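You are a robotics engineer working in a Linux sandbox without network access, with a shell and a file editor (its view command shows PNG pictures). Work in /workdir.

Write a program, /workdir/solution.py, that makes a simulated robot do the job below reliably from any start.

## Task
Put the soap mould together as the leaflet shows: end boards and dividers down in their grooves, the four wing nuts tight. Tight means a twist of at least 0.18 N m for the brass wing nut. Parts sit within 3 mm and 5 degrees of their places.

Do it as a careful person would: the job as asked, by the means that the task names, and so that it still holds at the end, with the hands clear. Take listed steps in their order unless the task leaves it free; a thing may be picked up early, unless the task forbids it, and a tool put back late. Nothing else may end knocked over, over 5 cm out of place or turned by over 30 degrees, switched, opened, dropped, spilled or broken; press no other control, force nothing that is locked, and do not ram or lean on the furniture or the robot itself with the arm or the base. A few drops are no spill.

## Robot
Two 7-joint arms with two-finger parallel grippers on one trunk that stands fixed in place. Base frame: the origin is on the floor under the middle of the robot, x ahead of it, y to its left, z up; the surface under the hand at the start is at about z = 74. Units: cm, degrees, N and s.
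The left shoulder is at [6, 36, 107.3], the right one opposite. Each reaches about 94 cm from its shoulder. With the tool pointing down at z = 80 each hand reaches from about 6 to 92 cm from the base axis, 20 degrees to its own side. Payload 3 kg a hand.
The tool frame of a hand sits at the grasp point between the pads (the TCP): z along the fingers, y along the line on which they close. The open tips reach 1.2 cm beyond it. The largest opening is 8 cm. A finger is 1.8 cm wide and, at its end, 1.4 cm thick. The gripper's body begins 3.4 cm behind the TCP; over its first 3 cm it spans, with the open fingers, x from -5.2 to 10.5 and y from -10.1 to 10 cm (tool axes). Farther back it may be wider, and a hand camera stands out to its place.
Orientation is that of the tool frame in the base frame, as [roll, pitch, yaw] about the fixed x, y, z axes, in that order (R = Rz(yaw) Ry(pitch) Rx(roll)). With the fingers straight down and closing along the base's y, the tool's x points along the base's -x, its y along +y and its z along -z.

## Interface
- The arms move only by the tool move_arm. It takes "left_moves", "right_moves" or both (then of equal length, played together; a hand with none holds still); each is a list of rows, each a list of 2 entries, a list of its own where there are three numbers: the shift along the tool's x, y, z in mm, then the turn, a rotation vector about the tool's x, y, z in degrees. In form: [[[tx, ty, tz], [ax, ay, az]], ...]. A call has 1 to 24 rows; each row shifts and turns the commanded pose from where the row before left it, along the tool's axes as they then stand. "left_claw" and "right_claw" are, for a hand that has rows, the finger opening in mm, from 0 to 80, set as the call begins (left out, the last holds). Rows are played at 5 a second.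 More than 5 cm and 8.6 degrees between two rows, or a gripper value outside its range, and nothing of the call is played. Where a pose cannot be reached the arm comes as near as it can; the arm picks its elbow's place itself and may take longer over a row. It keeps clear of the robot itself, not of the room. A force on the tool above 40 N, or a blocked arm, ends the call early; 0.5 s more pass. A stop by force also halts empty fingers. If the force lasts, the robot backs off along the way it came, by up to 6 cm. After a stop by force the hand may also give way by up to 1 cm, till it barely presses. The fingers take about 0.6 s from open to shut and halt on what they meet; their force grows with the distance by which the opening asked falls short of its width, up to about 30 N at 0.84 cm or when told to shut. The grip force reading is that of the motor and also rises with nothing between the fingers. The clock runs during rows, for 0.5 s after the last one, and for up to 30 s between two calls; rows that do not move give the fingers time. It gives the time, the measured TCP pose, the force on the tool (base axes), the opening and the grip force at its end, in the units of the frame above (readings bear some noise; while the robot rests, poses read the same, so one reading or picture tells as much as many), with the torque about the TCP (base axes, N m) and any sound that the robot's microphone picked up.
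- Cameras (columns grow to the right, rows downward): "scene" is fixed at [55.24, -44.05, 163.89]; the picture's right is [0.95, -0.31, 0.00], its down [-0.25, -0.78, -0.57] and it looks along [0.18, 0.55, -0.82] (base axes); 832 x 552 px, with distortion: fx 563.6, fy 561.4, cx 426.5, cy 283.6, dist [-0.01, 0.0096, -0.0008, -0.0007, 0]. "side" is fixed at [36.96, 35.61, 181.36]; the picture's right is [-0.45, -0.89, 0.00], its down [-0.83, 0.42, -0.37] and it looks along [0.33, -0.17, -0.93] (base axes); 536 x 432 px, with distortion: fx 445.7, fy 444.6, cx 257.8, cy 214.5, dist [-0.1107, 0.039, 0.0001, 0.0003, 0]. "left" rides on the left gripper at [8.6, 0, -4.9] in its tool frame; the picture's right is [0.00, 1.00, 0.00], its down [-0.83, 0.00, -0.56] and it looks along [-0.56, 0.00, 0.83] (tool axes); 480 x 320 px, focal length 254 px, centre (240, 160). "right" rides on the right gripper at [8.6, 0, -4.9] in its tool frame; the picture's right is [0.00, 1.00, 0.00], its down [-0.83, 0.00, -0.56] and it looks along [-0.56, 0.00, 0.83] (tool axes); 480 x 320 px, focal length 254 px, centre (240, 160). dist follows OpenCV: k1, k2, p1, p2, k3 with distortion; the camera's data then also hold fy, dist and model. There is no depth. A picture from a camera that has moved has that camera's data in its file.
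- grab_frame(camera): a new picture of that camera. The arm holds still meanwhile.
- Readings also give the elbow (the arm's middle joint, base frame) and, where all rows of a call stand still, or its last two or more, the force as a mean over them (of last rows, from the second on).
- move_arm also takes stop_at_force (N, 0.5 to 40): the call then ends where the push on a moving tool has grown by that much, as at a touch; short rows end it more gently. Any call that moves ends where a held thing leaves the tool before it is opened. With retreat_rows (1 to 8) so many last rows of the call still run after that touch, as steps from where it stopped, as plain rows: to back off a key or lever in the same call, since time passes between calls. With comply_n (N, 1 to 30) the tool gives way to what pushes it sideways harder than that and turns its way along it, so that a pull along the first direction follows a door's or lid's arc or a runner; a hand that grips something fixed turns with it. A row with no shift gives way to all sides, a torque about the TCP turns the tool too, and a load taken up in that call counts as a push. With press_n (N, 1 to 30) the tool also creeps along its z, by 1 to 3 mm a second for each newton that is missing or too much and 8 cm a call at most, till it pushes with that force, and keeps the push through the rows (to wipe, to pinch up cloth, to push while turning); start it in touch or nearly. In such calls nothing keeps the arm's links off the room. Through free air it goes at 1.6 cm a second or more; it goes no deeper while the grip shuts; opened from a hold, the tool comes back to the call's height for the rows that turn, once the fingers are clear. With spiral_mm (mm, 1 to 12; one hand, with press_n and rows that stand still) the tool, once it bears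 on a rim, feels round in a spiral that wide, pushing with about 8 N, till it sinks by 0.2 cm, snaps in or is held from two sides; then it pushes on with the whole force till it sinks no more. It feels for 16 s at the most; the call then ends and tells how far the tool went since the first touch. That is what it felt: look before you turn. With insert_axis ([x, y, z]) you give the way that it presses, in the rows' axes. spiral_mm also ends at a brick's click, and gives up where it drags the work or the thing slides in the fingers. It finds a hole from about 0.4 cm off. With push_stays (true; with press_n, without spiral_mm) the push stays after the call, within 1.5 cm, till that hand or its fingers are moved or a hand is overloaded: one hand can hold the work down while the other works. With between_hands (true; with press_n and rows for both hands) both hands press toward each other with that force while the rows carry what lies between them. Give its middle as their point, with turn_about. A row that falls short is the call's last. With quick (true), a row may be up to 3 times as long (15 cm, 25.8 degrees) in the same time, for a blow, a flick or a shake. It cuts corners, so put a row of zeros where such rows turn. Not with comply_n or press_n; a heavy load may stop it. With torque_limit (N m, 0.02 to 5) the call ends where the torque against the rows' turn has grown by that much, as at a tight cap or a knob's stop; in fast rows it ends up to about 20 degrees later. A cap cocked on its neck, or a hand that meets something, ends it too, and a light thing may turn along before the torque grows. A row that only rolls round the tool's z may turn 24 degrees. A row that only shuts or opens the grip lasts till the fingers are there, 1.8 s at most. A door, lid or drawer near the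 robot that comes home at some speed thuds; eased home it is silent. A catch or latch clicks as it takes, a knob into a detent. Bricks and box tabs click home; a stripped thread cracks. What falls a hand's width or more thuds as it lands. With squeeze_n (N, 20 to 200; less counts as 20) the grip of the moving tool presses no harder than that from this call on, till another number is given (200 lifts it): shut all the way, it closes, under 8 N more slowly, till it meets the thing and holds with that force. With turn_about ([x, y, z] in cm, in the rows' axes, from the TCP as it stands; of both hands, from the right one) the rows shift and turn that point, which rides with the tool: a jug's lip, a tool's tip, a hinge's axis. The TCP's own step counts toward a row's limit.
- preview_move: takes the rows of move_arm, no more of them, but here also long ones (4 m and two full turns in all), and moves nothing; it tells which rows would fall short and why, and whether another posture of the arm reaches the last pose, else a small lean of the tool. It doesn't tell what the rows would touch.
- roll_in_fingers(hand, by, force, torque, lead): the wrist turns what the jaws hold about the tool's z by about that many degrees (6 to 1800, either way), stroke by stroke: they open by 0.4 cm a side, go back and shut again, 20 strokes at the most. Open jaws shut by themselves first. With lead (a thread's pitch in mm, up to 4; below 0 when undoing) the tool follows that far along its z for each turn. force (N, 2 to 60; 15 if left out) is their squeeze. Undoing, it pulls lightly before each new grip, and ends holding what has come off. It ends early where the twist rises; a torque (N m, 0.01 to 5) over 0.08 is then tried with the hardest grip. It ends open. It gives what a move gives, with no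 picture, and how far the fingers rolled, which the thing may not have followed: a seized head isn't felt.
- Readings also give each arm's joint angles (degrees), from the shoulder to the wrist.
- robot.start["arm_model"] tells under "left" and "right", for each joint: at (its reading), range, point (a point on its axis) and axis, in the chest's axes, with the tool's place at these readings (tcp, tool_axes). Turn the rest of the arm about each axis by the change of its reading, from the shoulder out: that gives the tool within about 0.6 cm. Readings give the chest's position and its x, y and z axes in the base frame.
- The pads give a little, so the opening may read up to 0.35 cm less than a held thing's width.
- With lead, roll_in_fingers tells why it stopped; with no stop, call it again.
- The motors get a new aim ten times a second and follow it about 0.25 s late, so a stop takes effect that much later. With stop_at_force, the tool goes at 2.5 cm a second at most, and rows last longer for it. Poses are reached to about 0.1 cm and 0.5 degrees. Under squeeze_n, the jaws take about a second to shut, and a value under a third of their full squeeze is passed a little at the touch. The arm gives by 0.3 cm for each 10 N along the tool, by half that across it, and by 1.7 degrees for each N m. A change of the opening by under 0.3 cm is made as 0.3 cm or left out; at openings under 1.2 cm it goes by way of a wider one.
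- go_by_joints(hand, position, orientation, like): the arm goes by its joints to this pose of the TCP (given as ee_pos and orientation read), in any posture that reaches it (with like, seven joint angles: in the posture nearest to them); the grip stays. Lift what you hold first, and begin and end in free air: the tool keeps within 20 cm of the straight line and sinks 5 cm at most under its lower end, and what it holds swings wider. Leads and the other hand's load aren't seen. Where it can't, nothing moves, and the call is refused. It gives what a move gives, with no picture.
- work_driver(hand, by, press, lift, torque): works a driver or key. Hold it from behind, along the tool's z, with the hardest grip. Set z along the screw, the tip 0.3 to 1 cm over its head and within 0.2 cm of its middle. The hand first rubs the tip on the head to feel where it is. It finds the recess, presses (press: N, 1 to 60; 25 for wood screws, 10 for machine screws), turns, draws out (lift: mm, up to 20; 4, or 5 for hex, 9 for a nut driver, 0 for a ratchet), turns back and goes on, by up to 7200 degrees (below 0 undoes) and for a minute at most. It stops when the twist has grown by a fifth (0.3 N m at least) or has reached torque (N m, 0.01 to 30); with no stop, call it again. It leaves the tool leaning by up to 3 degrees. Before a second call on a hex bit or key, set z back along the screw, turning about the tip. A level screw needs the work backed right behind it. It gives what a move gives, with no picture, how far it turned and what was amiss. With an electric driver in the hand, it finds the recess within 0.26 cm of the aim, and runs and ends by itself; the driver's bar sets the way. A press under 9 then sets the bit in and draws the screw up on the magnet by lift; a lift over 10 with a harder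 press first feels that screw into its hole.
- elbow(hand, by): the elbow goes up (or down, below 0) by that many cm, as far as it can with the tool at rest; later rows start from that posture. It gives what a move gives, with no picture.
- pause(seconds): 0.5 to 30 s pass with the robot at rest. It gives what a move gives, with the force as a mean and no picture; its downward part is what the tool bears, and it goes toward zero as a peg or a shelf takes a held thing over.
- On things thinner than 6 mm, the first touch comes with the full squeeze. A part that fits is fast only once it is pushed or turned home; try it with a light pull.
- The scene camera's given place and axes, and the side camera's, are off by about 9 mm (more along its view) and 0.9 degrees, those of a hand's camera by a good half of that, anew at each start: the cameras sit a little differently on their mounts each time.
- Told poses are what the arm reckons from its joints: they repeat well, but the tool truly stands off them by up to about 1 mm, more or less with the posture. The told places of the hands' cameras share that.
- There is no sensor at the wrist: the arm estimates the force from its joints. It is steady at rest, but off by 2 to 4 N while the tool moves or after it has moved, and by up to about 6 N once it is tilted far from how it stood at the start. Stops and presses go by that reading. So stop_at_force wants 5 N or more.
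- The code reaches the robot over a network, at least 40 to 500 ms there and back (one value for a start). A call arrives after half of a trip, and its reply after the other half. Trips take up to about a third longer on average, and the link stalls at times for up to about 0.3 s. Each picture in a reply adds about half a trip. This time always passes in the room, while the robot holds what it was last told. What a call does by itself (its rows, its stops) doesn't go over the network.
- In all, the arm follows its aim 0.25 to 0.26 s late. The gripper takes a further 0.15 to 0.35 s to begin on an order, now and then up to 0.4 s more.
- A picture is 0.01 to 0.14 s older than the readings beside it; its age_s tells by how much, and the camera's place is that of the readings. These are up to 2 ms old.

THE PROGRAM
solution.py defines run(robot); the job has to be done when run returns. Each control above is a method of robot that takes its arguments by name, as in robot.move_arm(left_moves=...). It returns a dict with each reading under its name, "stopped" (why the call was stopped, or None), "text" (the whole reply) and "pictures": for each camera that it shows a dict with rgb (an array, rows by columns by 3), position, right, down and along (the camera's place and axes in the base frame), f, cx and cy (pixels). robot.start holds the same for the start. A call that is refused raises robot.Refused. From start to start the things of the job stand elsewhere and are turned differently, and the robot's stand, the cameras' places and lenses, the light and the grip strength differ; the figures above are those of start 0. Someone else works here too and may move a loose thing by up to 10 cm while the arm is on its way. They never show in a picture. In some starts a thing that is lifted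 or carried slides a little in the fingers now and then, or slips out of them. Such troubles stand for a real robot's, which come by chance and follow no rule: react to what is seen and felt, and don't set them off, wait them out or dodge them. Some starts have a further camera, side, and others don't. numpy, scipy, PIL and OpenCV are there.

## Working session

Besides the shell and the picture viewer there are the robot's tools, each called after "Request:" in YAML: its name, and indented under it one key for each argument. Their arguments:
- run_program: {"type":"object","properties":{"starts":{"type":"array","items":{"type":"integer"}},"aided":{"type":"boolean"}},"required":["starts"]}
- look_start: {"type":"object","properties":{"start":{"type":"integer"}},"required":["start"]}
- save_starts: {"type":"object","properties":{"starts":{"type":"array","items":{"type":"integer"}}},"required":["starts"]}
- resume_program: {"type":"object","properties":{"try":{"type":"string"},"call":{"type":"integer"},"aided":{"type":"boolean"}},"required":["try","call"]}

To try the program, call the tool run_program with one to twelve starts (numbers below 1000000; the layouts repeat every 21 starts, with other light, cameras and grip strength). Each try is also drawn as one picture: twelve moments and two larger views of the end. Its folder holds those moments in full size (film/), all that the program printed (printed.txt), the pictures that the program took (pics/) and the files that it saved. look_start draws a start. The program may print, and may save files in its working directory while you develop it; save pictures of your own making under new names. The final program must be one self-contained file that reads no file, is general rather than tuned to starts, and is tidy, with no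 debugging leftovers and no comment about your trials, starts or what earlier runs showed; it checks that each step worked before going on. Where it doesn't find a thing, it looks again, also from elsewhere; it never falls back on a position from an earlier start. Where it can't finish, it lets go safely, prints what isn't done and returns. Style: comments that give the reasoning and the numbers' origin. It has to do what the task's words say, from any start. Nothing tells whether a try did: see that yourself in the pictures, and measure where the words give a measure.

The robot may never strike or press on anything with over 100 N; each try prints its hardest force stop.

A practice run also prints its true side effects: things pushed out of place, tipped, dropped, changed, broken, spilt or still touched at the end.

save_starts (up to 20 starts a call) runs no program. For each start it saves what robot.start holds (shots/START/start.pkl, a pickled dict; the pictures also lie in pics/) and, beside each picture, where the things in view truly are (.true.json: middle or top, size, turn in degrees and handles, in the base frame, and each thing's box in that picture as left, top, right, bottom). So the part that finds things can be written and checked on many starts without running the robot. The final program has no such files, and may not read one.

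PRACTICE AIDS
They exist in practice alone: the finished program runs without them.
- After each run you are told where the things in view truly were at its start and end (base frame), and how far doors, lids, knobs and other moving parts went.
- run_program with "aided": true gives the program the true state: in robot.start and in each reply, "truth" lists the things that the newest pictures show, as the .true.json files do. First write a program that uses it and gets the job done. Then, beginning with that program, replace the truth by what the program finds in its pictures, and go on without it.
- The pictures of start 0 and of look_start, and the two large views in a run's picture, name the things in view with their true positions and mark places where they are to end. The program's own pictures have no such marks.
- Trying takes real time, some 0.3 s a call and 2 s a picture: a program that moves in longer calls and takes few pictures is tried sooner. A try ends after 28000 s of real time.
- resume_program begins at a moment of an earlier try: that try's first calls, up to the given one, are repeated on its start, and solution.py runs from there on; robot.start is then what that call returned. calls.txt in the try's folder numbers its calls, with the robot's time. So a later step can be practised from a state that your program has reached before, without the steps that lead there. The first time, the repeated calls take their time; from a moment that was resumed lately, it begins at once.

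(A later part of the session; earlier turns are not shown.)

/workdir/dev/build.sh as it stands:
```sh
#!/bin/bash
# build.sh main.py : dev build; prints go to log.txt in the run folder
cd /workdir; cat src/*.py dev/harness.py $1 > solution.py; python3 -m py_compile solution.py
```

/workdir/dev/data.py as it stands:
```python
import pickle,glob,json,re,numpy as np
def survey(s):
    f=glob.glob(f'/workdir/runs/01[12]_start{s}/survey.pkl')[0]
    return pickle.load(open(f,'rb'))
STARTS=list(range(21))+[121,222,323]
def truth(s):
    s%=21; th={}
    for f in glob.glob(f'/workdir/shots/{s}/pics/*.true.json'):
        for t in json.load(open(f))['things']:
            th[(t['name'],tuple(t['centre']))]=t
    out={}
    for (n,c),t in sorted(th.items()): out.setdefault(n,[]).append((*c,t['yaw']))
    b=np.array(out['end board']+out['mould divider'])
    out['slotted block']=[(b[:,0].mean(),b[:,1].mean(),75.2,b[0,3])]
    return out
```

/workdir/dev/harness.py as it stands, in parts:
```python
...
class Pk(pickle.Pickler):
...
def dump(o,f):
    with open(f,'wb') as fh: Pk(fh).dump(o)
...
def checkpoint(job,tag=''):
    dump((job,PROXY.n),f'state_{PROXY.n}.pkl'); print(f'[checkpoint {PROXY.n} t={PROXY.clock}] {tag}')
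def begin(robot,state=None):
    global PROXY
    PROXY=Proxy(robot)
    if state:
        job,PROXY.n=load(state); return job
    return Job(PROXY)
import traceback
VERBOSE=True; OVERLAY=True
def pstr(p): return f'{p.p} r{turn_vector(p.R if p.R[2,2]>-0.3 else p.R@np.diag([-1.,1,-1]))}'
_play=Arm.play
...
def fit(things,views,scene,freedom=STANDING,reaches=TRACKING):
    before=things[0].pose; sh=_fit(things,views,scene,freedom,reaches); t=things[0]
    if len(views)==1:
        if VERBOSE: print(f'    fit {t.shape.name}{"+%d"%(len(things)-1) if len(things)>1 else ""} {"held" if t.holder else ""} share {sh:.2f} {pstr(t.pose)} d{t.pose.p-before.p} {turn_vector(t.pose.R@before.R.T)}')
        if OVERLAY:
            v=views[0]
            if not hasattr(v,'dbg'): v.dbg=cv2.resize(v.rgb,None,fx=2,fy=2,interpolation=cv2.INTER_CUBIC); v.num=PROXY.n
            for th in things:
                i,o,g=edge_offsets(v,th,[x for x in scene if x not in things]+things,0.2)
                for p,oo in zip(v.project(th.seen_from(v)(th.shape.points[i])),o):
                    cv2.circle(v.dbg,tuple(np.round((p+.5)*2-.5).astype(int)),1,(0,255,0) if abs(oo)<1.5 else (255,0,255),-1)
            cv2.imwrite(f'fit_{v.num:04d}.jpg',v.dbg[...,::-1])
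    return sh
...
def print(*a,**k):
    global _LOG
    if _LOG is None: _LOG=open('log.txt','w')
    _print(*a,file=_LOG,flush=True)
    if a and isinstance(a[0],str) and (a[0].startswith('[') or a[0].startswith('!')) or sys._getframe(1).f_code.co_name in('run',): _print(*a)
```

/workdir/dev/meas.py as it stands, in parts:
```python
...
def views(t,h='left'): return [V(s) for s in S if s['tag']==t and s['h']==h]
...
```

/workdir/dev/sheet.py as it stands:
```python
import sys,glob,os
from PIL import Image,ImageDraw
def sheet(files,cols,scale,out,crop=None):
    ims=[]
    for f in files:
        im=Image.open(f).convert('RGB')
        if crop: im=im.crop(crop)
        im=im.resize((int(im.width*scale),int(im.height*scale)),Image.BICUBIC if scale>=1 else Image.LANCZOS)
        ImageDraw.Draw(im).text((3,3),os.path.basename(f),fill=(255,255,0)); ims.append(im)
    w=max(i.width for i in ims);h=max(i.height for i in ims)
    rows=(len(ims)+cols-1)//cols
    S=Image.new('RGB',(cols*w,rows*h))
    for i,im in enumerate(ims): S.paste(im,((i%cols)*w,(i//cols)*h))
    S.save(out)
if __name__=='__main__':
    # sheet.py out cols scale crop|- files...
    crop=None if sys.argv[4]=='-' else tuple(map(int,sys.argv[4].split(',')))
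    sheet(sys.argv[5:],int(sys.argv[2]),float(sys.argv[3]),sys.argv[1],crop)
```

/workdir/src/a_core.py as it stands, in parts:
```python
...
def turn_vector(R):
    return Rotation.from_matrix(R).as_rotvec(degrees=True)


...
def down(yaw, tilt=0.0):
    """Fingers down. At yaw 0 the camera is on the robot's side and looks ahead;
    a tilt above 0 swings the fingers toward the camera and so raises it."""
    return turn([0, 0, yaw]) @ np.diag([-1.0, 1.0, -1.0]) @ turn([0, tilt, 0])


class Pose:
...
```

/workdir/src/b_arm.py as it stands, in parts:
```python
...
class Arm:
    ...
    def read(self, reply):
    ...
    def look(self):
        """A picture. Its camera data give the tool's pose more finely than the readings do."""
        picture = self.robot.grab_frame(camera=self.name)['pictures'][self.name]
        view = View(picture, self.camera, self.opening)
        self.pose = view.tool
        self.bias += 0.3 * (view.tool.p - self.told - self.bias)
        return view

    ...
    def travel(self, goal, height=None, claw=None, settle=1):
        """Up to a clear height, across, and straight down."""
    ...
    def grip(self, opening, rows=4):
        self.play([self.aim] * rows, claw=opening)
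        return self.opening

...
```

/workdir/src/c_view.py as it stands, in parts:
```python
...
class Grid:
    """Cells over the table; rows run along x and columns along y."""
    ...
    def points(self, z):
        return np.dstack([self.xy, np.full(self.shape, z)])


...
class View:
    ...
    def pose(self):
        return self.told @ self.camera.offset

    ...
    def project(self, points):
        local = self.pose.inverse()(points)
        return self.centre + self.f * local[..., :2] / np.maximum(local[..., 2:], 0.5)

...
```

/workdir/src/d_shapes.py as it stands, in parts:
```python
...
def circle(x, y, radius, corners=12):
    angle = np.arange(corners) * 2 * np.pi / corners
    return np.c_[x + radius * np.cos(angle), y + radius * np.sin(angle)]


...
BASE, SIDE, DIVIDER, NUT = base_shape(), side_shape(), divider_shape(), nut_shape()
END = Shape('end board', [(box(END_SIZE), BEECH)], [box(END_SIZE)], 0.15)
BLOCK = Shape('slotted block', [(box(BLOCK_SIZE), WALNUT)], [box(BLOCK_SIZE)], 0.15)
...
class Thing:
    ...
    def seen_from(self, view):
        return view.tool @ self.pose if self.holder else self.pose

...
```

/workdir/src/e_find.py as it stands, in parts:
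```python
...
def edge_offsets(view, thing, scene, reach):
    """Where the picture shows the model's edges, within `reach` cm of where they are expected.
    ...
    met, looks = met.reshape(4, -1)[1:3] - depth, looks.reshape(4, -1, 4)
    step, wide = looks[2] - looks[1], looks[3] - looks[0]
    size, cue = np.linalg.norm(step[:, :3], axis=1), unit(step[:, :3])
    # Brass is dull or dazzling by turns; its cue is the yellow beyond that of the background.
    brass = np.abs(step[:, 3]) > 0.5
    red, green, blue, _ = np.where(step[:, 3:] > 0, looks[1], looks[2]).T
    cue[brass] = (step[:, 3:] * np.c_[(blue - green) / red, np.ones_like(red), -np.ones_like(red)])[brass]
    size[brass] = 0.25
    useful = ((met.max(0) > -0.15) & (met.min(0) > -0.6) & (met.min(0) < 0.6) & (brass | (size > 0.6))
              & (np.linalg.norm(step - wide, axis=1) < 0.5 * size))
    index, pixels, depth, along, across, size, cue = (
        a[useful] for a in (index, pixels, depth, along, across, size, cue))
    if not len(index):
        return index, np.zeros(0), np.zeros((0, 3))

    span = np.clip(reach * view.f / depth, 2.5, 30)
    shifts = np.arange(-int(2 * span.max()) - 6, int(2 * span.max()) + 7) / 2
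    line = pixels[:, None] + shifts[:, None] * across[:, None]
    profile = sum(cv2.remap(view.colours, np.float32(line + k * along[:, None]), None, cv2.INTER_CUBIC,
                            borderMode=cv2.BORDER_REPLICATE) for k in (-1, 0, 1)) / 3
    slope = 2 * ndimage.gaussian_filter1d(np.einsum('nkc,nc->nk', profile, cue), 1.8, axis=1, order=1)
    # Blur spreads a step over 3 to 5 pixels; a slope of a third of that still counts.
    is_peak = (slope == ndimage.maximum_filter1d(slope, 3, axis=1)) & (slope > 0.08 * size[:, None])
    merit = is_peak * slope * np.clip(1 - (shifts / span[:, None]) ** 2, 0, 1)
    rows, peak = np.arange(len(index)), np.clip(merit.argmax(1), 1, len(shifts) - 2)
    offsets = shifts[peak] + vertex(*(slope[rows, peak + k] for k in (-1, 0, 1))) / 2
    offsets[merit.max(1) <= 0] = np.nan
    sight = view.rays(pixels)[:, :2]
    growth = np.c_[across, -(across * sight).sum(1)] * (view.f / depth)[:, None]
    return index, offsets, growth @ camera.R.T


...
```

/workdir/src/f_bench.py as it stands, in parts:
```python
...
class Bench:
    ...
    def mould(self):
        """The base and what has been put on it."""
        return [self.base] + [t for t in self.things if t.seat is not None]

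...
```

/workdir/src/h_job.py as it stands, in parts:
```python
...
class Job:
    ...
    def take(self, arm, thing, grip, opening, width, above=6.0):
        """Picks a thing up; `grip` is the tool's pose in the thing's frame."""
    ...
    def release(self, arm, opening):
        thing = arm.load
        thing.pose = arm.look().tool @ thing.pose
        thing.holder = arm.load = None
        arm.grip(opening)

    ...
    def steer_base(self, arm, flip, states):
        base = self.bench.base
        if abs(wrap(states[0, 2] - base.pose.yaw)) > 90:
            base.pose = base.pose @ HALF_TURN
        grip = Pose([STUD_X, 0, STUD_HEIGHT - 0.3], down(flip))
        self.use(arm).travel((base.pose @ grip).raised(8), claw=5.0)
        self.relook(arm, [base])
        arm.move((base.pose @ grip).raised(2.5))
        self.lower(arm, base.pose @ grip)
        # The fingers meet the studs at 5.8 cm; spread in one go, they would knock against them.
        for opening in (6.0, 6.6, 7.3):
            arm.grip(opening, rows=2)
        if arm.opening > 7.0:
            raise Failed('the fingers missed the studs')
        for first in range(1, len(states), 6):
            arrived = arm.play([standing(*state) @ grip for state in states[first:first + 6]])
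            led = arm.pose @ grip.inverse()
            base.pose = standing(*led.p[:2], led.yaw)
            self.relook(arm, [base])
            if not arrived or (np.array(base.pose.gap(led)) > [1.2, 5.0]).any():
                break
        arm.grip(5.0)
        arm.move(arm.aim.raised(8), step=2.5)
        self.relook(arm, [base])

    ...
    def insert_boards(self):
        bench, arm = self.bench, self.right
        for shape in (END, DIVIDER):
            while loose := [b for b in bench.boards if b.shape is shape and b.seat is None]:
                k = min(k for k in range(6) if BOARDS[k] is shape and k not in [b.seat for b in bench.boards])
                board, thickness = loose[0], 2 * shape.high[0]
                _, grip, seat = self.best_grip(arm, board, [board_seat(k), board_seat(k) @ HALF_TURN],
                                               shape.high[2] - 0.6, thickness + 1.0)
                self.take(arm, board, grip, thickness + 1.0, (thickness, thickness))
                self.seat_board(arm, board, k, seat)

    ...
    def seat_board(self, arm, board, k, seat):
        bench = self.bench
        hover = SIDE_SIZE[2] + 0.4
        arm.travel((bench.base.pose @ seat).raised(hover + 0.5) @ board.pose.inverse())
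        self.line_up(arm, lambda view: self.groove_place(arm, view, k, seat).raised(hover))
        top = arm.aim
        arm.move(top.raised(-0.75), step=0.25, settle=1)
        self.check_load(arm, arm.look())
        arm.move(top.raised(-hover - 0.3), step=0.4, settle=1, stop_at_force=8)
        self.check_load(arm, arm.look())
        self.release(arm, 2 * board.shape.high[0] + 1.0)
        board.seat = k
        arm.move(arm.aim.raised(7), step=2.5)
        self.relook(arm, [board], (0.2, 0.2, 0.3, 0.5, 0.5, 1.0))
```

```bash
cd /workdir && cut -c1-190 runs/016_start20/log.txt | head -110; ls runs/016_start20
```

```text
39 t72.6 l travel<steer_base n10 p[61.43 -6.87 89.36] e[ 0.1  -0.09  0.03] F[-1.  -1.3 -0.4] Tz-0.08 o5.02
    fit base  share 1.00 [74.06 -5.38 73.92] r[  -0.    -0.  -174.1] d[ 0.    0.08 -0.  ] [ 0.    0.   -0.02]
41 t74.5 l move<steer_base n2 p[61.38 -6.78 83.86] e[ 0.06 -0.08  0.04] F[-0.4 -0.3  0.2] Tz-0.06 o5.02
42 t76.7 l move<lower n6 p[61.38 -6.77 81.38] e[ 0.06 -0.07  0.06] F[-0.3 -0.6  1.4] Tz0.07 o5.02
43 t78.4 l grip<steer_base n2 p[61.38 -6.77 81.39] e[ 0.06 -0.07  0.07] F[-0.3 -0.8  1.4] Tz0.07 o5.89
44 t80.1 l grip<steer_base n2 p[61.37 -6.78 81.39] e[ 0.05 -0.08  0.07] F[-0.1 -1.6  1.1] Tz0.01 o6.19
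45 t86.1 l grip<steer_base n2 p[61.35 -6.77 81.39] e[ 0.03 -0.07  0.07] F[-2.   0.5  1.3] Tz-0.02 o6.57
46 t88.2 l steer_base<bring_base_near n6 p[58.84  0.42 81.34] e[-0.05 -0.09 -0.06] F[ 1.2 -2.1 -3.8] Tz-0.06 o6.57
    fit base  share 1.00 [71.14 -2.98 73.91] r[  0.     0.   163.76] d[ 0.15  0.57 -0.09] [0.   0.   1.86]
48 t90.9 l steer_base<bring_base_near n6 p[60.57  5.99 81.35] e[ 0.01 -0.13 -0.05] F[-0.7 -1.2 -3.1] Tz0.19 o6.57
    fit base  share 1.00 [70.72 -1.52 73.93] r[  0.     0.   142.42] d[ 0.61  0.97 -0.07] [0.   0.   4.02]
50 t93.7 l steer_base<bring_base_near n6 p[63.9  10.02 81.5 ] e[ 0.03 -0.22  0.1 ] F[ 2.3 -5.3  0.2] Tz-0.11 o7.3
    fit base  share 1.00 [70.89 -0.59 73.89] r[  0.     0.   128.46] d[ 1.86  1.13 -0.11] [ 0.    0.   14.96]
52 t96.3 l grip<steer_base n4 p[63.84 10.11 81.39] e[-0.03 -0.13 -0.01] F[ 0.5 -2.2  0.4] Tz0.0 o5.02
53 t98.1 l move<steer_base n4 p[63.86 10.22 89.37] e[-0.01 -0.02 -0.03] F[-0.2 -0.9 -0.6] Tz-0.1 o5.02
    fit base  share 1.00 [70.6  -0.37 73.89] r[  0.     0.   129.59] d[-0.29  0.22 -0.  ] [0.   0.   1.13]
55 t102.5 l travel<steer_base n3 p[62.47  9.41 89.28] e[ 0.02 -0.08 -0.01] F[ 0.5 -0.9  0.3] Tz-0.02 o5.02
    fit base  share 1.00 [70.63 -0.34 73.9 ] r[  0.     0.   129.51] d[0.03 0.03 0.01] [ 0.    0.   -0.09]
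57 t104.4 l move<steer_base n2 p[62.42  9.5  83.75] e[-0.06 -0.04 -0.05] F[ 0.3 -1.4  1.9] Tz-0.11 o5.02
58 t106.5 l move<lower n6 p[62.43  9.44 81.3 ] e[-0.05 -0.1  -0.  ] F[ 0.1 -0.1  1.4] Tz0.01 o5.02
59 t108.2 l grip<steer_base n2 p[62.43  9.44 81.3 ] e[-0.05 -0.1  -0.  ] F[0.2 0.2 1.5] Tz-0.06 o5.89
60 t109.9 l grip<steer_base n2 p[62.41  9.43 81.3 ] e[-0.07 -0.11 -0.  ] F[-0.1 -0.6  0.7] Tz0.04 o6.19
61 t115.9 l grip<steer_base n2 p[62.41  9.44 81.3 ] e[-0.07 -0.1  -0.  ] F[-1.6 -0.8  1. ] Tz-0.03 o6.57
62 t117.6 l steer_base<bring_base_near n4 p[62.45 10.3  81.29] e[-0.03 -0.07 -0.11] F[ 2.8 -2.  -2.4] Tz0.16 o6.57
    fit base  share 1.00 [67.9  -1.13 73.92] r[  0.    0.  115.9] d[ 0.19  0.22 -0.08] [0.  0.  1.6]
64 t120.3 l grip<steer_base n4 p[62.49 10.28 81.43] e[ 0.01 -0.09  0.03] F[ 0.1 -1.1 -0.4] Tz-0.07 o4.98
65 t122.0 l move<steer_base n4 p[62.44 10.27 89.42] e[-0.04 -0.1   0.02] F[-0.5 -0.5 -2. ] Tz-0.04 o4.98
    fit base  share 1.00 [67.95 -1.09 73.88] r[  0.     0.   115.73] d[ 0.05  0.04 -0.03] [ 0.    0.   -0.17]
[checkpoint 66 t=122.0] 
67 t129.7 l travel<take n21 p[71.03 51.3  84.49] e[-0.11 -0.08 -0.  ] F[-0.6 -1.3  0.1] Tz-0.1 o3.57
    fit side  share 1.00 [71.05 51.37 74.01] r[  -0.     -0.   -103.46] d[-0.08 -0.01  0.02] [0. 0. 0.]
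69 t131.4 l move<take n1 p[71.02 51.29 84.5 ] e[-0.03 -0.07 -0.02] F[-0.5 -1.2  0.1] Tz-0.1 o3.57
70 t134.9 l move<lower n13 p[70.97 51.34 78.47] e[-0.08 -0.02 -0.05] F[-1.3 -1.9  2. ] Tz0.02 o3.57
71 t137.3 l grip<take n6 p[70.98 51.33 78.51] e[-0.07 -0.03 -0.01] F[-0.7 -2.2  2.4] Tz0.04 o2.39
74 t144.7 l travel<seat_side n25 p[72.27  1.02 87.25] e[ 0.06 -0.04  0.14] F[-1.8 -0.8 -1.7] Tz-0.07 o2.39
    fit side held share 0.96 [-0.15 -0.01  4.56] r[ -0.65  -0.34 179.98] d[-0.07  0.07  0.04] [ 0.21 -0.49 -0.18]
    fit base  share 1.00 [67.92 -1.12 73.88] r[  0.     0.   115.75] d[-0.02 -0.03  0.  ] [0.   0.   0.03]
76 t146.6 l move<line_up n2 p[72.05  1.01 86.61] e[-0.02 -0.08  0.09] F[-1.5 -1.1 -1. ] Tz-0.15 o2.39
    fit side held share 0.96 [-0.15 -0.01  4.56] r[ -0.64  -0.5  179.97] d[ 0.   -0.01  0.  ] [ 0.1   0.01 -0.01]
    fit base  share 1.00 [67.91 -1.07 73.88] r[  0.     0.   115.78] d[-0.02  0.05 -0.  ] [0.   0.   0.03]
78 t148.6 l move<line_up n2 p[72.06  1.02 86.61] e[-0.03 -0.14  0.03] F[-1.5 -1.1 -1. ] Tz-0.15 o2.39
    fit side held share 0.96 [-0.15 -0.02  4.56] r[ -0.63  -0.64 179.97] d[ 0.   -0.01  0.  ] [0.09 0.01 0.  ]
    fit base  share 1.00 [67.91 -1.07 73.88] r[  0.     0.   115.78] d[ 0. -0.  0.] [ 0.  0. -0.]
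80 t150.5 l move<line_up n2 p[72.13  1.14 86.74] e[ 0.02 -0.08  0.11] F[-0.9 -1.7 -2.5] Tz-0.2 o2.39
    fit side held share 0.96 [-0.15 -0.03  4.57] r[ -0.64  -0.79 179.97] d[-0.   -0.01  0.  ] [ 0.09 -0.01  0.  ]
    fit base  share 1.00 [67.88 -1.04 73.88] r[  0.    0.  115.8] d[-0.03  0.03 -0.  ] [0.   0.   0.01]
82 t152.4 l move<line_up n2 p[72.07  1.13 86.63] e[ 0.02 -0.06  0.07] F[-0.3 -1.2 -2.3] Tz-0.23 o2.39
83 t154.5 l move<seat_side n6 p[72.07  1.1  85.51] e[ 0.02 -0.09  0.05] F[-2.4 -2.1 -1.3] Tz0.06 o2.39
    fit side held share 0.96 [-0.11 -0.03  4.55] r[   0.25    0.77 -179.99] d[ 0.04  0.   -0.02] [-0.01  0.25  0.04]
85 t159.2 l move<seat_side n16 p[72.02  1.07 80.32] e[-0.03 -0.12  0.52] F[-0.3 -1.  -1.7] Tz0.0 o2.39 STOP stopped in row 16 (left hand): the force on the tool changed by as muc
    fit side held share 0.96 [-0.14 -0.02  4.55] r[ -0.85  -0.78 179.96] d[-0.03  0.01 -0.  ] [ 0.01 -0.38 -0.05]
88 t162.3 l grip<release n4 p[72.06  1.08 80.32] e[ 0.04  0.01 -0.  ] F[-0.8 -0.4 -0.3] Tz-0.03 o3.61
89 t163.7 l move<seat_side n3 p[72.05  1.1  87.27] e[ 0.03  0.03 -0.05] F[-0.5 -0.9 -0.9] Tz-0.15 o3.61
    fit side  share 1.00 [72.18  1.03 75.74] r[ -0.2   -0.11 115.61] d[ 0.04  0.03 -0.06] [0.16 0.1  0.08]
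91 t167.6 l travel<take n12 p[75.44 34.3  84.44] e[-0.01  0.04 -0.05] F[-1.1 -1.5  0.6] Tz0.05 o3.61
    fit side  share 1.00 [75.43 34.24 74.02] r[0.   0.   0.31] d[-0.01 -0.01  0.03] [0.   0.   0.03]
93 t169.3 l move<take n1 p[75.45 34.29 84.44] e[ 0.01  0.05 -0.07] F[-1.1 -1.6  0.5] Tz0.05 o3.61
94 t172.8 l move<lower n13 p[75.48 34.26 78.52] e[0.04 0.02 0.01] F[-0.3 -0.8  1.2] Tz-0.09 o3.61
95 t175.3 l grip<take n6 p[75.46 34.28 78.44] e[ 0.02  0.04 -0.07] F[-0.3 -1.   1.1] Tz-0.1 o2.39
97 t180.0 l travel<seat_side n16 p[63.79 -3.13 86.96] e[ 0.1  -0.04 -0.04] F[ 0.1 -0.7 -3.1] Tz-0.13 o2.39
    fit side held share 0.88 [0.   0.   4.45] r[ 0.13 -0.2   0.06] d[-0.03  0.04  0.03] [ 0.03 -0.37 -0.02]
    fit base+1  share 1.00 [67.9  -0.99 73.9 ] r[  0.     0.   115.72] d[0.02 0.04 0.02] [ 0.    0.   -0.07]
99 t181.9 l move<line_up n2 p[63.62 -3.04 86.52] e[-0.01  0.03 -0.08] F[-0.2 -1.3 -2.1] Tz-0.12 o2.39
    fit side held share 0.92 [-0.01  0.01  4.46] r[ 0.03 -0.25  0.05] d[-0.01  0.01  0.01] [-0.09 -0.06 -0.01]
    fit base+1  share 1.00 [67.92 -1.01 73.91] r[  0.     0.   115.72] d[ 0.02 -0.02  0.01] [ 0.  0. -0.]
101 t183.9 l move<line_up n2 p[63.7  -3.07 86.58] e[ 0.05  0.02 -0.06] F[ 0.  -1.8 -2.8] Tz-0.09 o2.39
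    fit side held share 0.92 [-0.01  0.02  4.46] r[-0.06 -0.26  0.05] d[-0.    0.01  0.  ] [-0.09 -0.   -0.  ]
    fit base+1  share 1.00 [67.9  -1.03 73.91] r[  0.     0.   115.68] d[-0.03 -0.01 -0.  ] [ 0.    0.   -0.04]
103 t185.8 l move<line_up n2 p[63.69 -3.09 86.61] e[ 0.07 -0.01 -0.02] F[ 0.5 -1.8 -2.6] Tz-0.08 o2.39
    fit side held share 0.92 [-0.01  0.03  4.46] r[-0.16 -0.24  0.04] d[0.   0.01 0.  ] [-0.1   0.02 -0.01]
    fit base+1  share 1.00 [67.89 -1.   73.9 ] r[  0.     0.   115.71] d[-0.    0.02 -0.  ] [0.   0.   0.03]
105 t187.7 l move<line_up n2 p[63.62 -3.03 86.49] e[ 0.02  0.04 -0.11] F[ 0.9 -2.  -2.6] Tz-0.14 o2.39
106 t189.8 l move<seat_side n6 p[63.65 -3.09 85.45] e[ 0.05 -0.02 -0.05] F[-0.7 -1.6 -1.2] Tz-0.09 o2.39
    fit side held share 0.92 [-0.    0.04  4.46] r[-0.21 -0.19  0.04] d[ 0.01  0.01 -0.  ] [-0.06  0.05 -0.  ]
108 t194.5 l move<seat_side n16 p[63.61 -3.1  80.25] e[ 0.01 -0.03  0.4 ] F[-0.6 -0.6 -1.6] Tz-0.01 o2.39 STOP stopped in row 16 (left hand): the force on the tool changed by as muc
    fit side held share 0.92 [0.01 0.04 4.45] r[-0.25 -0.16  0.05] d[ 0.01 -0.   -0.  ] [-0.04  0.04  0.01]
111 t197.8 l grip<release n4 p[63.63 -3.1  80.25] e[ 0.02 -0.01  0.01] F[-0.6 -0.5  0.4] Tz-0.02 o3.61
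112 t199.2 l move<seat_side n3 p[63.62 -3.1  87.18] e[ 0.01 -0.01 -0.06] F[-1.  -1.  -1.4] Tz0.05 o3.61
    fit side  share 1.00 [63.67 -3.07 75.77] r[ -0.03  -0.16 -64.21] d[ 0.02  0.03 -0.02] [ 0.04 -0.01  0.05]
[checkpoint 113 t=199.2] 
114 t203.3 l travel<park n12 p[ 45.97  41.97 103.05] e[-0.03 -0.03  0.05] F[-0.4 -1.  -0.9] Tz-0.23 o3.61
Traceback (most recent call last):
  File "solution.py", line 1318, in run
    job.insert_boards(); checkpoint(job)
    ~~~~~~~~~~~~~~~~~^^
  File "solution.py", line 1216, in insert_boards
    self.take(arm, board, grip, thickness + 1.0, (thickness, thickness))
    ~~~~~~~~~^^^^^^^^^^^^^^^^^^^^^^^^^^^^^^^^^^^^^^^^^^^^^^^^^^^^^^^^^^^
  File "solution.py", line 1089, in take
    self.use(arm).travel((thing.pose @ grip).raised(above), claw=opening)
                          ~~~~~~~~~~~^~~~~~
  File "solution.py", line 85, in __matmul__
    return Pose(self.p + self.R @ other.p, self.R @ other.R)
                                  ^^^^^^^
AttributeError: 'NoneType' object has no attribute 'p'

calls.txt
film
film.png
fit_0040.jpg
fit_0047.jpg
fit_0049.jpg
fit_0051.jpg
fit_0054.jpg
fit_0056.jpg
fit_0063.jpg
fit_0066.jpg
fit_0068.jpg
fit_0075.jpg
fit_0077.jpg
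fit_0079.jpg
fit_0081.jpg
fit_0084.jpg
fit_0086.jpg
fit_0090.jpg
fit_0092.jpg
fit_0098.jpg
fit_0100.jpg
fit_0102.jpg
fit_0104.jpg
fit_0107.jpg
fit_0109.jpg
fit_0113.jpg
log.txt
pics
printed.txt
solution.py
state_113.pkl
state_66.pkl
```

```bash
cd /workdir && python3 - <<'EOF'
p='src/h_job.py'; s=open(p).read()
s=s.replace("for opening in (6.0, 6.6, 7.3):\n            arm.grip(opening, rows=2)\n        if arm.opening > 7.0:","for opening in (6.0, 6.6, 7.3, 8.0):\n            arm.grip(opening, rows=2)\n        if arm.opening > 7.4:")
s=s.replace("""                                               shape.high[2] - 0.6, thickness + 1.0)
                self.take(arm, board, grip, thickness + 1.0, (thickness, thickness))""","""                                               shape.high[2] - (0.2 if shape is END else 0.6), 1.7)
                self.take(arm, board, grip, 1.7, (thickness, thickness))""")
s=s.replace("self.release(arm, 2 * board.shape.high[0] + 1.0)","self.release(arm, 1.7)")
open(p,'w').write(s)
EOF
cat > dev/x2.py <<'EOF'
def run(robot):
    job=begin(robot,'/workdir/runs/016_start20/state_113.pkl')
    try:
        job.insert_boards(); checkpoint(job)
    except Exception: print(traceback.format_exc()[-700:])
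EOF
dev/build.sh dev/x2.py
```

```text
(no output)
```

Request:
resume_program:
  try: "runs/016_start20"
  call: 113

```text
start 20: the program ran to its end; ended at 222 s after 9 calls; force stops 0; side effects: mould end is still touched; picture: runs/017_start20/film.png
truly, at the start (base frame, cm): mould base middle [73.9, -5.5, 77.8], turned 6.0 degrees; mould side middle [75.5, 34.1, 76.6], turned 0.0 degrees; mould side middle [71.2, 51.2, 76.6], turned -104.0 degrees; end board middle [70.3, -24.2, 77.4], turned -92.0 degrees; mould divider middle [70.1, -28.2, 78.3], turned -92.0 degrees; mould divider middle [70.0, -32.2, 78.3], turned -92.0 degrees; mould divider middle [69.9, -36.2, 78.3], turned -92.0 degrees; mould divider middle [69.8, -40.2, 78.3], turned -92.0 degrees; end board middle [69.7, -44.2, 77.4], turned -92.0 degrees; brass wing nut middle [84.0, 16.8, 74.6], turned 160.0 degrees; brass wing nut middle [88.0, 25.4, 74.6], turned -31.0 degrees; brass wing nut middle [88.0, 8.2, 74.6], turned -41.0 degrees; brass wing nut middle [79.8, 28.3, 74.6], turned 35.0 degrees; slotted block middle [70.0, -34.2, 75.2], turned -92.0 degrees
truly, at the end (base frame, cm): mould base middle [67.9, -1.1, 77.8], turned -64.0 degrees; mould side middle [63.6, -3.2, 78.4], turned -64.0 degrees; mould side middle [72.1, 0.9, 78.4], turned 116.0 degrees; end board middle [70.3, -24.2, 77.4], turned -92.0 degrees; mould divider middle [70.1, -28.2, 78.3], turned -92.0 degrees; mould divider middle [70.0, -32.2, 78.3], turned -92.0 degrees; mould divider middle [69.9, -36.2, 78.3], turned -92.0 degrees; mould divider middle [69.8, -40.2, 78.3], turned -92.0 degrees; end board middle [72.3, -10.4, 84.3], turned -65.0 degrees; brass wing nut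 middle [84.0, 16.8, 74.6], turned 160.0 degrees; brass wing nut middle [88.0, 25.4, 74.6], turned -31.0 degrees; brass wing nut middle [88.0, 8.2, 74.6], turned -41.0 degrees; brass wing nut middle [79.8, 28.3, 74.6], turned 35.0 degrees; slotted block middle [70.0, -34.2, 75.2], turned -92.0 degrees; leaflet middle [103.7, 9.6, 87.3], turned -89.0 degrees
job.insert_boards(); checkpoint(job)
    ~~~~~~~~~~~~~~~~~^^
  File "solution.py", line 1217, in insert_boards
    self.seat_board(arm, board, k, seat)
    ~~~~~~~~~~~~~~~^^^^^^^^^^^^^^^^^^^^^
  File "solution.py", line 1236, in seat_board
    self.line_up(arm, lambda view: self.groove_place(arm, view, k, seat).raised(hover))
    ~~~~~~~~~~~~^^^^^^^^^^^^^^^^^^^^^^^^^^^^^^^^^^^^^^^^^^^^^^^^^^^^^^^^^^^^^^^^^^^^^^^
  File "solution.py", line 1168, in line_up
    self.check_load(arm, view)
    ~~~~~~~~~~~~~~~^^^^^^^^^^^
  File "solution.py", line 1113, in check_load
    raise Failed(f'the {thing.shape.name} has shifted in the fingers')
<run_path>.Failed: the end board has shifted in the fingers
```

```bash
cd /workdir && cut -c1-190 runs/017_start20/log.txt | head -12; python3 dev/sheet.py /tmp/s.png 2 0.8 - runs/017_start20/fit_*.jpg
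```

```text
114 t203.1 l travel<park n12 p[ 45.97  41.89 103.  ] e[-0.03 -0.11 -0.  ] F[-0.5 -1.8 -0.4] Tz-0.18 o3.61
115 t208.8 r travel<take n24 p[ 69.72 -44.17  85.76] e[-0.04 -0.06  0.01] F[-0.8  0.5  0.8] Tz-0.05 o1.67
    fit end board  share 1.00 [ 69.7  -44.13  74.74] r[ 0.    0.   88.43] d[-0.07 -0.03 -0.01] [0.   0.   0.15]
117 t210.5 r move<take n1 p[ 69.64 -44.18  85.74] e[-0.06 -0.05  0.  ] F[-0.6  0.6  0.7] Tz-0.02 o1.67
118 t214.0 r move<lower n13 p[ 69.6 -44.2  79.7] e[-0.1  -0.07 -0.04] F[-0.3  0.3  0.4] Tz-0.01 o1.67
119 t216.4 r grip<take n6 p[ 69.6  -44.2   79.71] e[-0.1  -0.07 -0.03] F[-0.1  0.1  0.9] Tz-0.01 o0.91
121 t221.0 r travel<seat_board n15 p[ 72.21 -10.42  86.62] e[-0.05 -0.03 -0.08] F[ 0.   0.1 -0.1] Tz-0.22 o0.91
    fit end board held share 0.00 [0.29 0.08 4.91] r[ 0.57  0.4  89.14] d[ 0.13  0.12 -0.04] [ 0.16  0.41 -0.56]
job.insert_boards(); checkpoint(job)
    ~~~~~~~~~~~~~~~~~^^
  File "solution.py", line 1217, in insert_boards
    self.seat_board(arm, board, k, seat)
```

View /tmp/s.png

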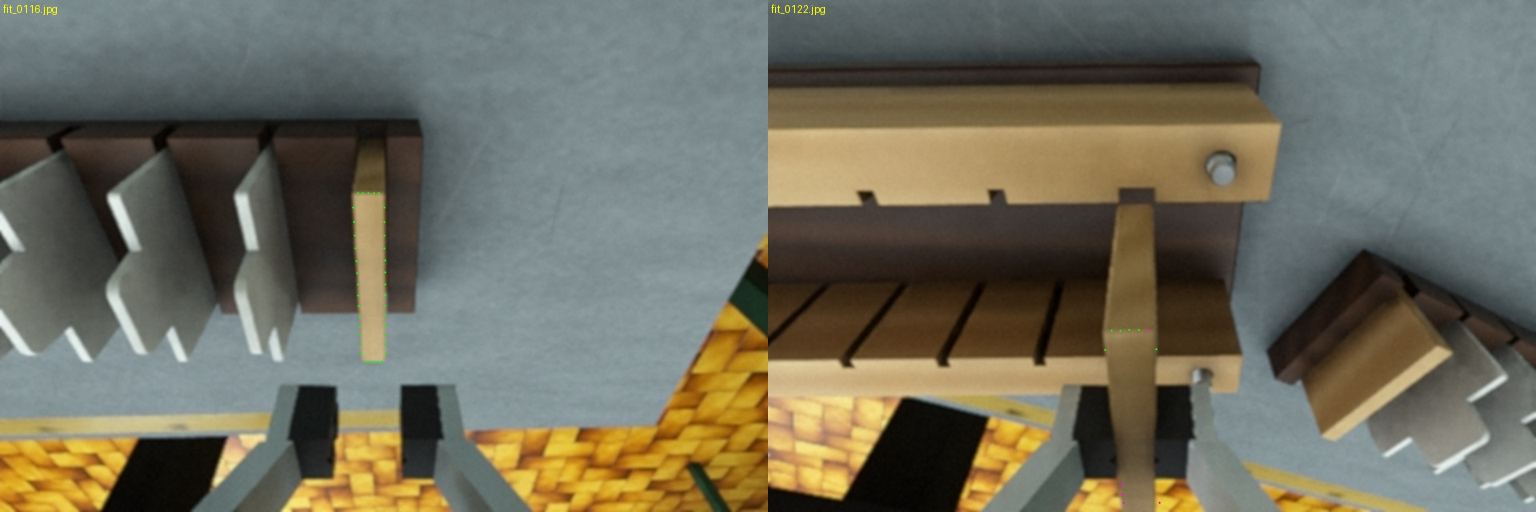

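```bash
cd /workdir && df -h /workdir /tmp | tail -2; du -sh runs; python3 - <<'EOF'
p='src/e_find.py'; s=open(p).read()
old=s[s.index("    useful = ((met.max(0) > -0.15)"):s.index("    index, pixels, depth, along, across, size, cue = (")]
new='''    # The hand's shadow changes the looks of what it holds, so there any step will do.
    shaded = bool(thing.holder) and thing.shape is not NUT
    useful = ((met.max(0) > -0.15) & (met.min(0) > -0.6) & (met.min(0) < 0.6)
              & (brass | (size > (0.15 if shaded else 0.6))) & (np.linalg.norm(step - wide, axis=1) < 0.5 * size))
'''
s=s.replace(old,new)
old=s[s.index("    slope = 2 * ndimage.gaussian_filter1d(np.einsum"):s.index("    merit = is_peak")]
new='''    slope = 2 * ndimage.gaussian_filter1d(profile, 1.8, axis=1, order=1)
    slope = np.linalg.norm(slope, axis=2) if shaded else np.einsum('nkc,nc->nk', slope, cue)
    # Blur spreads a step over 3 to 5 pixels; a slope of a third of that still counts.
    is_peak = (slope == ndimage.maximum_filter1d(slope, 3, axis=1)) & (slope > (0.025 if shaded else 0.08 * size[:, None]))
'''
s=s.replace(old,new)
open(p,'w').write(s)
p='dev/harness.py'; s=open(p).read()
s=s.replace("    before=things[0].pose; sh=_fit","""    if len(views)==1 and DUMP:
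        v=views[0]; v2=object.__new__(View); v2.__dict__={k:x for k,x in v.__dict__.items() if k not in('colours','materials','clear','dbg')}
        v2.rgb=None; blob=io.BytesIO(); Pk(blob).dump((things,v2,scene,freedom,reaches))
        if not hasattr(v,'saved'): v.saved=PROXY.n; v.count=0; cv2.imwrite(f'v_{v.saved:04d}.png',v.rgb[...,::-1])
        open(f'v_{v.saved:04d}_{v.count}.pkl','wb').write(blob.getvalue()); v.count+=1
    before=things[0].pose; sh=_fit""")
s=s.replace("VERBOSE=True; OVERLAY=True","VERBOSE=True; OVERLAY=True; DUMP=True")
open(p,'w').write(s)
EOF
cat >> dev/lib.py <<'EOF'
SHAPES=dict(BASE=BASE,SIDE=SIDE,END=END,DIVIDER=DIVIDER,NUT=NUT,BLOCK=BLOCK)
class Un(pickle.Unpickler):
    def persistent_load(s,i):
        if i=='robot': return None
        if i.startswith('class:'): return globals()[i[6:]]
        if i.startswith('grid:'): return Grid(float(i[5:]))
        return SHAPES[i]
def load(f): return Un(open(f,'rb')).load()
def replay(run,n,k=0):
    things,v,scene,freedom,reaches=load(f'/workdir/runs/{run}/v_{n:04d}_{k}.pkl')
    v.rgb=cv2.imread(f'/workdir/runs/{run}/v_{n:04d}.png')[...,::-1].copy()
    return things,v,scene,freedom,reaches
def overlay(v,things,scene,z=3,reach=0.2):
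    im=cv2.resize(v.rgb,None,fx=z,fy=z,interpolation=cv2.INTER_CUBIC)
    for th in things:
        i,o,g=edge_offsets(v,th,[x for x in scene if x not in things]+things,reach)
        for p,oo in zip(v.project(th.seen_from(v)(th.shape.points[i])),o):
            cv2.circle(im,tuple(np.round((p+.5)*z-.5).astype(int)),1,(0,255,0) if abs(oo)<1.5 else (255,0,255),-1)
    return im
def pstr(p): return f'{p.p} r{turn_vector(p.R if p.R[2,2]>-0.3 else p.R@np.diag([-1.,1,-1]))}'
EOF
dev/build.sh dev/x2.py
```

```text
/dev/vda        252G  2.2G   79G   3% /
/dev/vda        252G  2.2G   79G   3% /
656M	runs
```

Request:
resume_program:
  try: "runs/016_start20"
  call: 113

```text
start 20: the program ran to its end; ended at 270 s after 47 calls; force stops 0; side effects: none; picture: runs/018_start20/film.png
truly, at the start (base frame, cm): mould base middle [73.9, -5.5, 77.8], turned 6.0 degrees; mould side middle [75.5, 34.1, 76.6], turned 0.0 degrees; mould side middle [71.2, 51.2, 76.6], turned -104.0 degrees; end board middle [70.3, -24.2, 77.4], turned -92.0 degrees; mould divider middle [70.1, -28.2, 78.3], turned -92.0 degrees; mould divider middle [70.0, -32.2, 78.3], turned -92.0 degrees; mould divider middle [69.9, -36.2, 78.3], turned -92.0 degrees; mould divider middle [69.8, -40.2, 78.3], turned -92.0 degrees; end board middle [69.7, -44.2, 77.4], turned -92.0 degrees; brass wing nut middle [84.0, 16.8, 74.6], turned 160.0 degrees; brass wing nut middle [88.0, 25.4, 74.6], turned -31.0 degrees; brass wing nut middle [88.0, 8.2, 74.6], turned -41.0 degrees; brass wing nut middle [79.8, 28.3, 74.6], turned 35.0 degrees; slotted block middle [70.0, -34.2, 75.2], turned -92.0 degrees
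truly, at the end (base frame, cm): mould base middle [67.9, -1.1, 77.8], turned -64.0 degrees; mould side middle [63.6, -3.2, 78.4], turned -64.0 degrees; mould side middle [72.2, 0.9, 78.4], turned 116.0 degrees; end board middle [63.4, 8.1, 81.7], turned -64.0 degrees; mould divider middle [70.1, -28.2, 78.3], turned -92.0 degrees; mould divider middle [70.0, -32.2, 78.3], turned -92.0 degrees; mould divider middle [69.9, -36.2, 78.3], turned -92.0 degrees; mould divider middle [69.8, -40.2, 78.3], turned -92.0 degrees; end board middle [71.6, -9.6, 81.5], turned -69.0 degrees; brass wing nut middle [84.0, 16.8, 74.6], turned 160.0 degrees; brass wing nut middle [88.0, 25.4, 74.6], turned -31.0 degrees; brass wing nut middle [88.0, 8.2, 74.6], turned -41.0 degrees; brass wing nut middle [79.8, 28.3, 74.6], turned 35.0 degrees; leaflet middle [103.7, 9.6, 87.3], turned -89.0 degrees
Traceback (most recent call last):
  File "solution.py", line 1324, in run
    job.insert_boards(); checkpoint(job)
    ~~~~~~~~~~~~~~~~~^^
  File "solution.py", line 1220, in insert_boards
    self.seat_board(arm, board, k, seat)
    ~~~~~~~~~~~~~~~^^^^^^^^^^^^^^^^^^^^^
  File "solution.py", line 1248, in seat_board
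    self.relook(arm, [board], (0.2, 0.2, 0.3, 0.5, 0.5, 1.0))
    ~~~~~~~~~~~^^^^^^^^^^^^^^^^^^^^^^^^^^^^^^^^^^^^^^^^^^^^^^
  File "solution.py", line 1082, in relook
    raise Failed(f'the {things[0].shape.name} is not where it was')
<run_path>.Failed: the end board is not where it was
```

```bash
cd /workdir && cut -c1-170 runs/018_start20/log.txt | sed -n 7,40p; python3 dev/sheet.py /tmp/s.png 3 0.55 - $(ls runs/018_start20/fit_*.jpg | sed -n '2p;3p;4p;6p;7p;8p')
```

```text
121 t221.0 r travel<seat_board n15 p[ 72.14 -10.42  86.73] e[-0.04 -0.02 -0.02] F[ 0.   0.2 -0.1] Tz-0.24 o0.91
    fit end board held share 0.97 [ 0.22 -0.01  4.85] r[-0.5  -1.18 89.86] d[ 0.02 -0.01 -0.15] [ 0.66 -0.88  0.18]
    fit base+2  share 0.83 [67.85 -1.12 73.85] r[  0.     0.   115.76] d[-0.04 -0.12 -0.06] [0.   0.   0.05]
    fit side  share 0.95 [72.15  0.93 75.7 ] r[ -0.2   -0.11 115.68] d[ 0.   -0.02  0.  ] [-0.   0.   0.1]
    fit side  share 0.93 [63.63 -3.19 75.71] r[ -0.03  -0.16 -64.15] d[0.   0.01 0.  ] [ 0. -0.  0.]
123 t223.0 r move<line_up n2 p[ 72.13 -10.52  86.16] e[-0.04 -0.06 -0.06] F[0.1 0.7 0.7] Tz-0.08 o0.91
    fit end board held share 1.00 [ 0.49 -0.01  5.02] r[ 1.67  1.14 90.02] d[0.28 0.01 0.17] [-0.1   2.86  0.17]
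    fit base+2  share 0.84 [67.87 -1.11 73.86] r[  0.    0.  115.8] d[0.01 0.02 0.02] [0.   0.   0.04]
    fit side  share 0.91 [72.16  0.94 75.72] r[ -0.2   -0.11 115.77] d[ 0.   -0.01  0.  ] [0.   0.   0.05]
    fit side  share 0.96 [63.64 -3.16 75.73] r[ -0.03  -0.16 -64.12] d[0.   0.01 0.  ] [-0. -0. -0.]
125 t225.1 r move<line_up n2 p[ 72.08 -10.47  86.34] e[-0.06 -0.03 -0.09] F[0.6 0.4 1.1] Tz-0.08 o0.91
    fit end board held share 1.00 [ 0.84 -0.01  5.1 ] r[ 3.71  3.31 90.32] d[ 0.35 -0.    0.08] [-0.08  2.67  0.35]
    fit base+2  share 0.84 [67.88 -1.12 73.87] r[  0.     0.   115.81] d[ 0.01 -0.01  0.  ] [0.   0.   0.01]
    fit side  share 0.93 [72.17  0.92 75.72] r[ -0.2   -0.11 115.82] d[-0.   -0.01  0.  ] [-0.   -0.    0.04]
    fit side  share 0.94 [63.66 -3.17 75.73] r[ -0.03  -0.16 -64.1 ] d[0.01 0.   0.  ] [-0.  0.  0.]
127 t227.1 r move<line_up n2 p[ 72.   -10.62  86.54] e[-0.08 -0.13 -0.03] F[ 0.5 -0.2  0.8] Tz-0.22 o0.91
    fit end board held share 0.77 [ 0.5  -0.05  5.3 ] r[ 3.02  2.46 90.47] d[-0.34 -0.04  0.2 ] [ 0.12 -0.98  0.13]
    fit base+2  share 0.87 [67.86 -1.1  73.88] r[  0.    0.  115.8] d[-0.02  0.01  0.01] [ 0.    0.   -0.01]
    fit side  share 0.97 [72.15  0.93 75.74] r[ -0.2   -0.11 115.81] d[0. 0. 0.] [0. 0. 0.]
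    fit side  share 0.96 [63.65 -3.17 75.74] r[ -0.03  -0.16 -64.1 ] d[ 0.01 -0.01  0.  ] [-0.   -0.    0.01]
129 t229.1 r move<line_up n2 p[ 72.29 -10.4   86.72] e[-0.04 -0.06 -0.  ] F[0.  0.  0.3] Tz-0.04 o0.91
130 t230.8 r move<seat_board n4 p[ 72.28 -10.44  85.89] e[-0.05 -0.1  -0.08] F[-0.4  0.6  0.8] Tz-0.28 o0.91
    fit end board held share 1.00 [ 0.58 -0.06  5.25] r[ 3.28  2.54 90.58] d[ 0.08 -0.01 -0.05] [0.12 0.22 0.11]
132 t233.1 r move<seat_board n14 p[ 72.33 -10.37  85.48] e[-0.   -0.03  4.66] F[-1.   0.3 -0.2] Tz-0.16 o0.91 STOP stopped in row 4 (right hand): the force on the tool ch
    fit end board held share 0.92 [ 0.55 -0.05  5.6 ] r[ 2.98  3.04 91.09] d[-0.03  0.01  0.35] [-0.49  0.12  0.53]
135 t236.2 r grip<release n4 p[ 72.2  -10.46  85.51] e[-0.12 -0.08  0.03] F[-0.7  0.8  0.3] Tz-0.21 o1.75
136 t237.7 r move<seat_board n3 p[ 72.27 -10.49  92.44] e[-0.05 -0.11 -0.04] F[ 0.  -0.1 -0.4] Tz-0.17 o1.75
    fit end board  share 0.76 [ 72.77 -10.26  79.32] r[ -0.74   0.42 114.71] d[ 0.29  0.07 -0.55] [-0.12 -0.09 -0.33]
138 t240.4 r travel<take n5 p[ 70.36 -24.25  85.82] e[-0.01 -0.12  0.06] F[-0.4  0.9  1.1] Tz-0.14 o1.75
    fit end board  share 1.00 [ 70.29 -24.14  74.74] r[ 0.    0.   88.34] d[-0.08 -0.01 -0.02] [0.   0.   0.08]
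140 t242.1 r move<take n1 p[ 70.36 -24.2   85.79] e[ 0.07 -0.07  0.05] F[-0.6  0.8  0.9] Tz-0.15 o1.75
141 t245.6 r move<lower n13 p[ 70.29 -24.14  79.73] e[-0.   -0.01 -0.01] F[-0.4  0.7  1.9] Tz-0.04 o1.75
142 t248.1 r grip<take n6 p[ 70.29 -24.14  79.72] e[-0.   -0.01 -0.02] F[-0.5  0.5  1.6] Tz-0.05 o0.91
144 t252.6 r travel<seat_board n15 p[63.22  8.11 86.71] e[-0.16 -0.05  0.03] F[ 0.9 -0.1  0.5] Tz-0.05 o0.91
```

View /tmp/s.png

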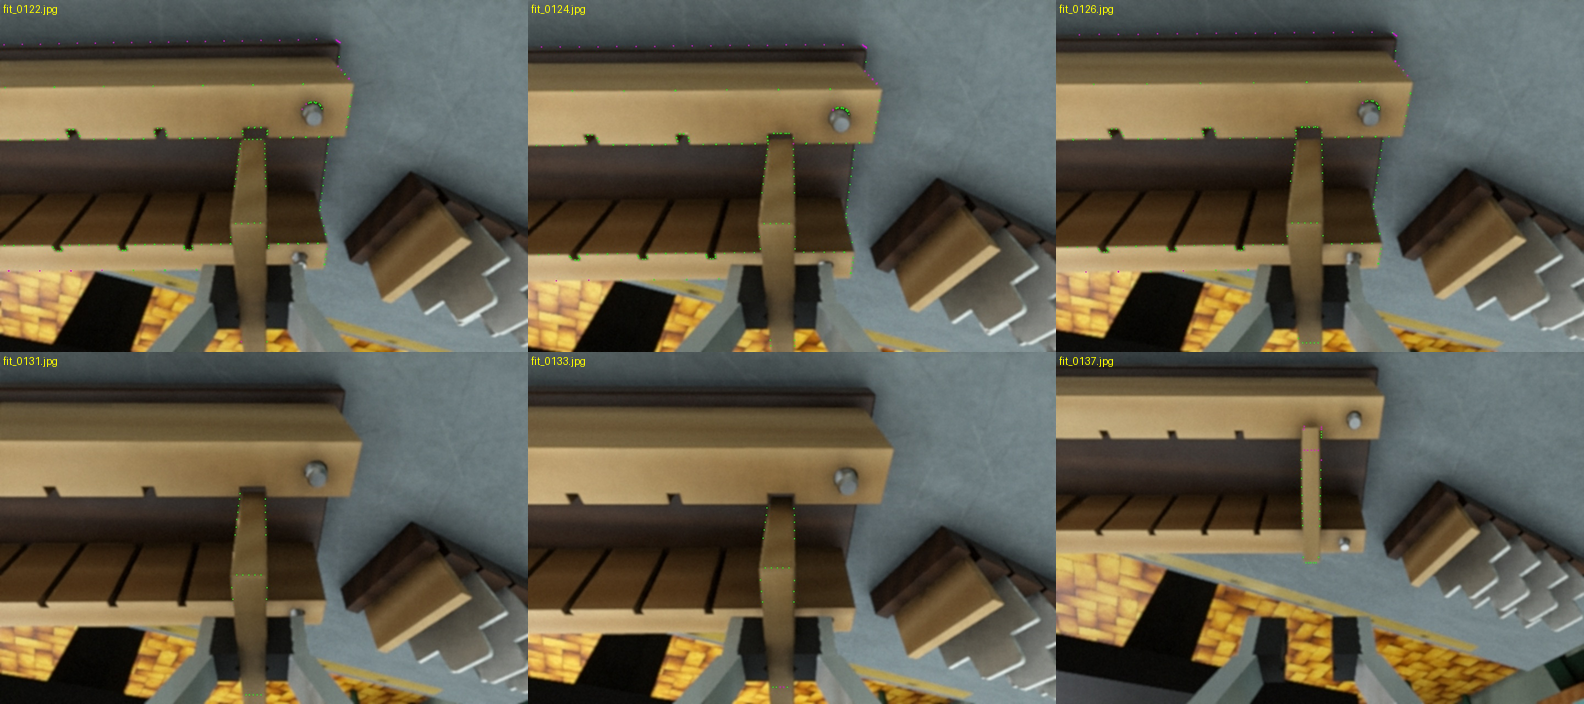

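```bash
cd /workdir && cat > dev/x3.py <<'EOF'
def run(robot):
    job=begin(robot,'/workdir/runs/016_start20/state_113.pkl')
    r=PROXY.grab_frame(camera='scene')
    for t in r['truth']:
        if t['name'] in('mould base','mould side'): print(t)
    b=job.bench
    print([pstr(t.pose) for t in b.mould()])
    arm=job.left; views=[]
    for yaw in (0,-70,-140,70):
        for z in (88,95):
            p=Pose(b.base.pose.p*[1,1,0]+[0,0,z],down(yaw,10)); arm.travel(p); views.append(arm.look())
    dump((views,b),'mould_views.pkl')
EOF
dev/build.sh dev/x3.py
```

```text
(no output)
```

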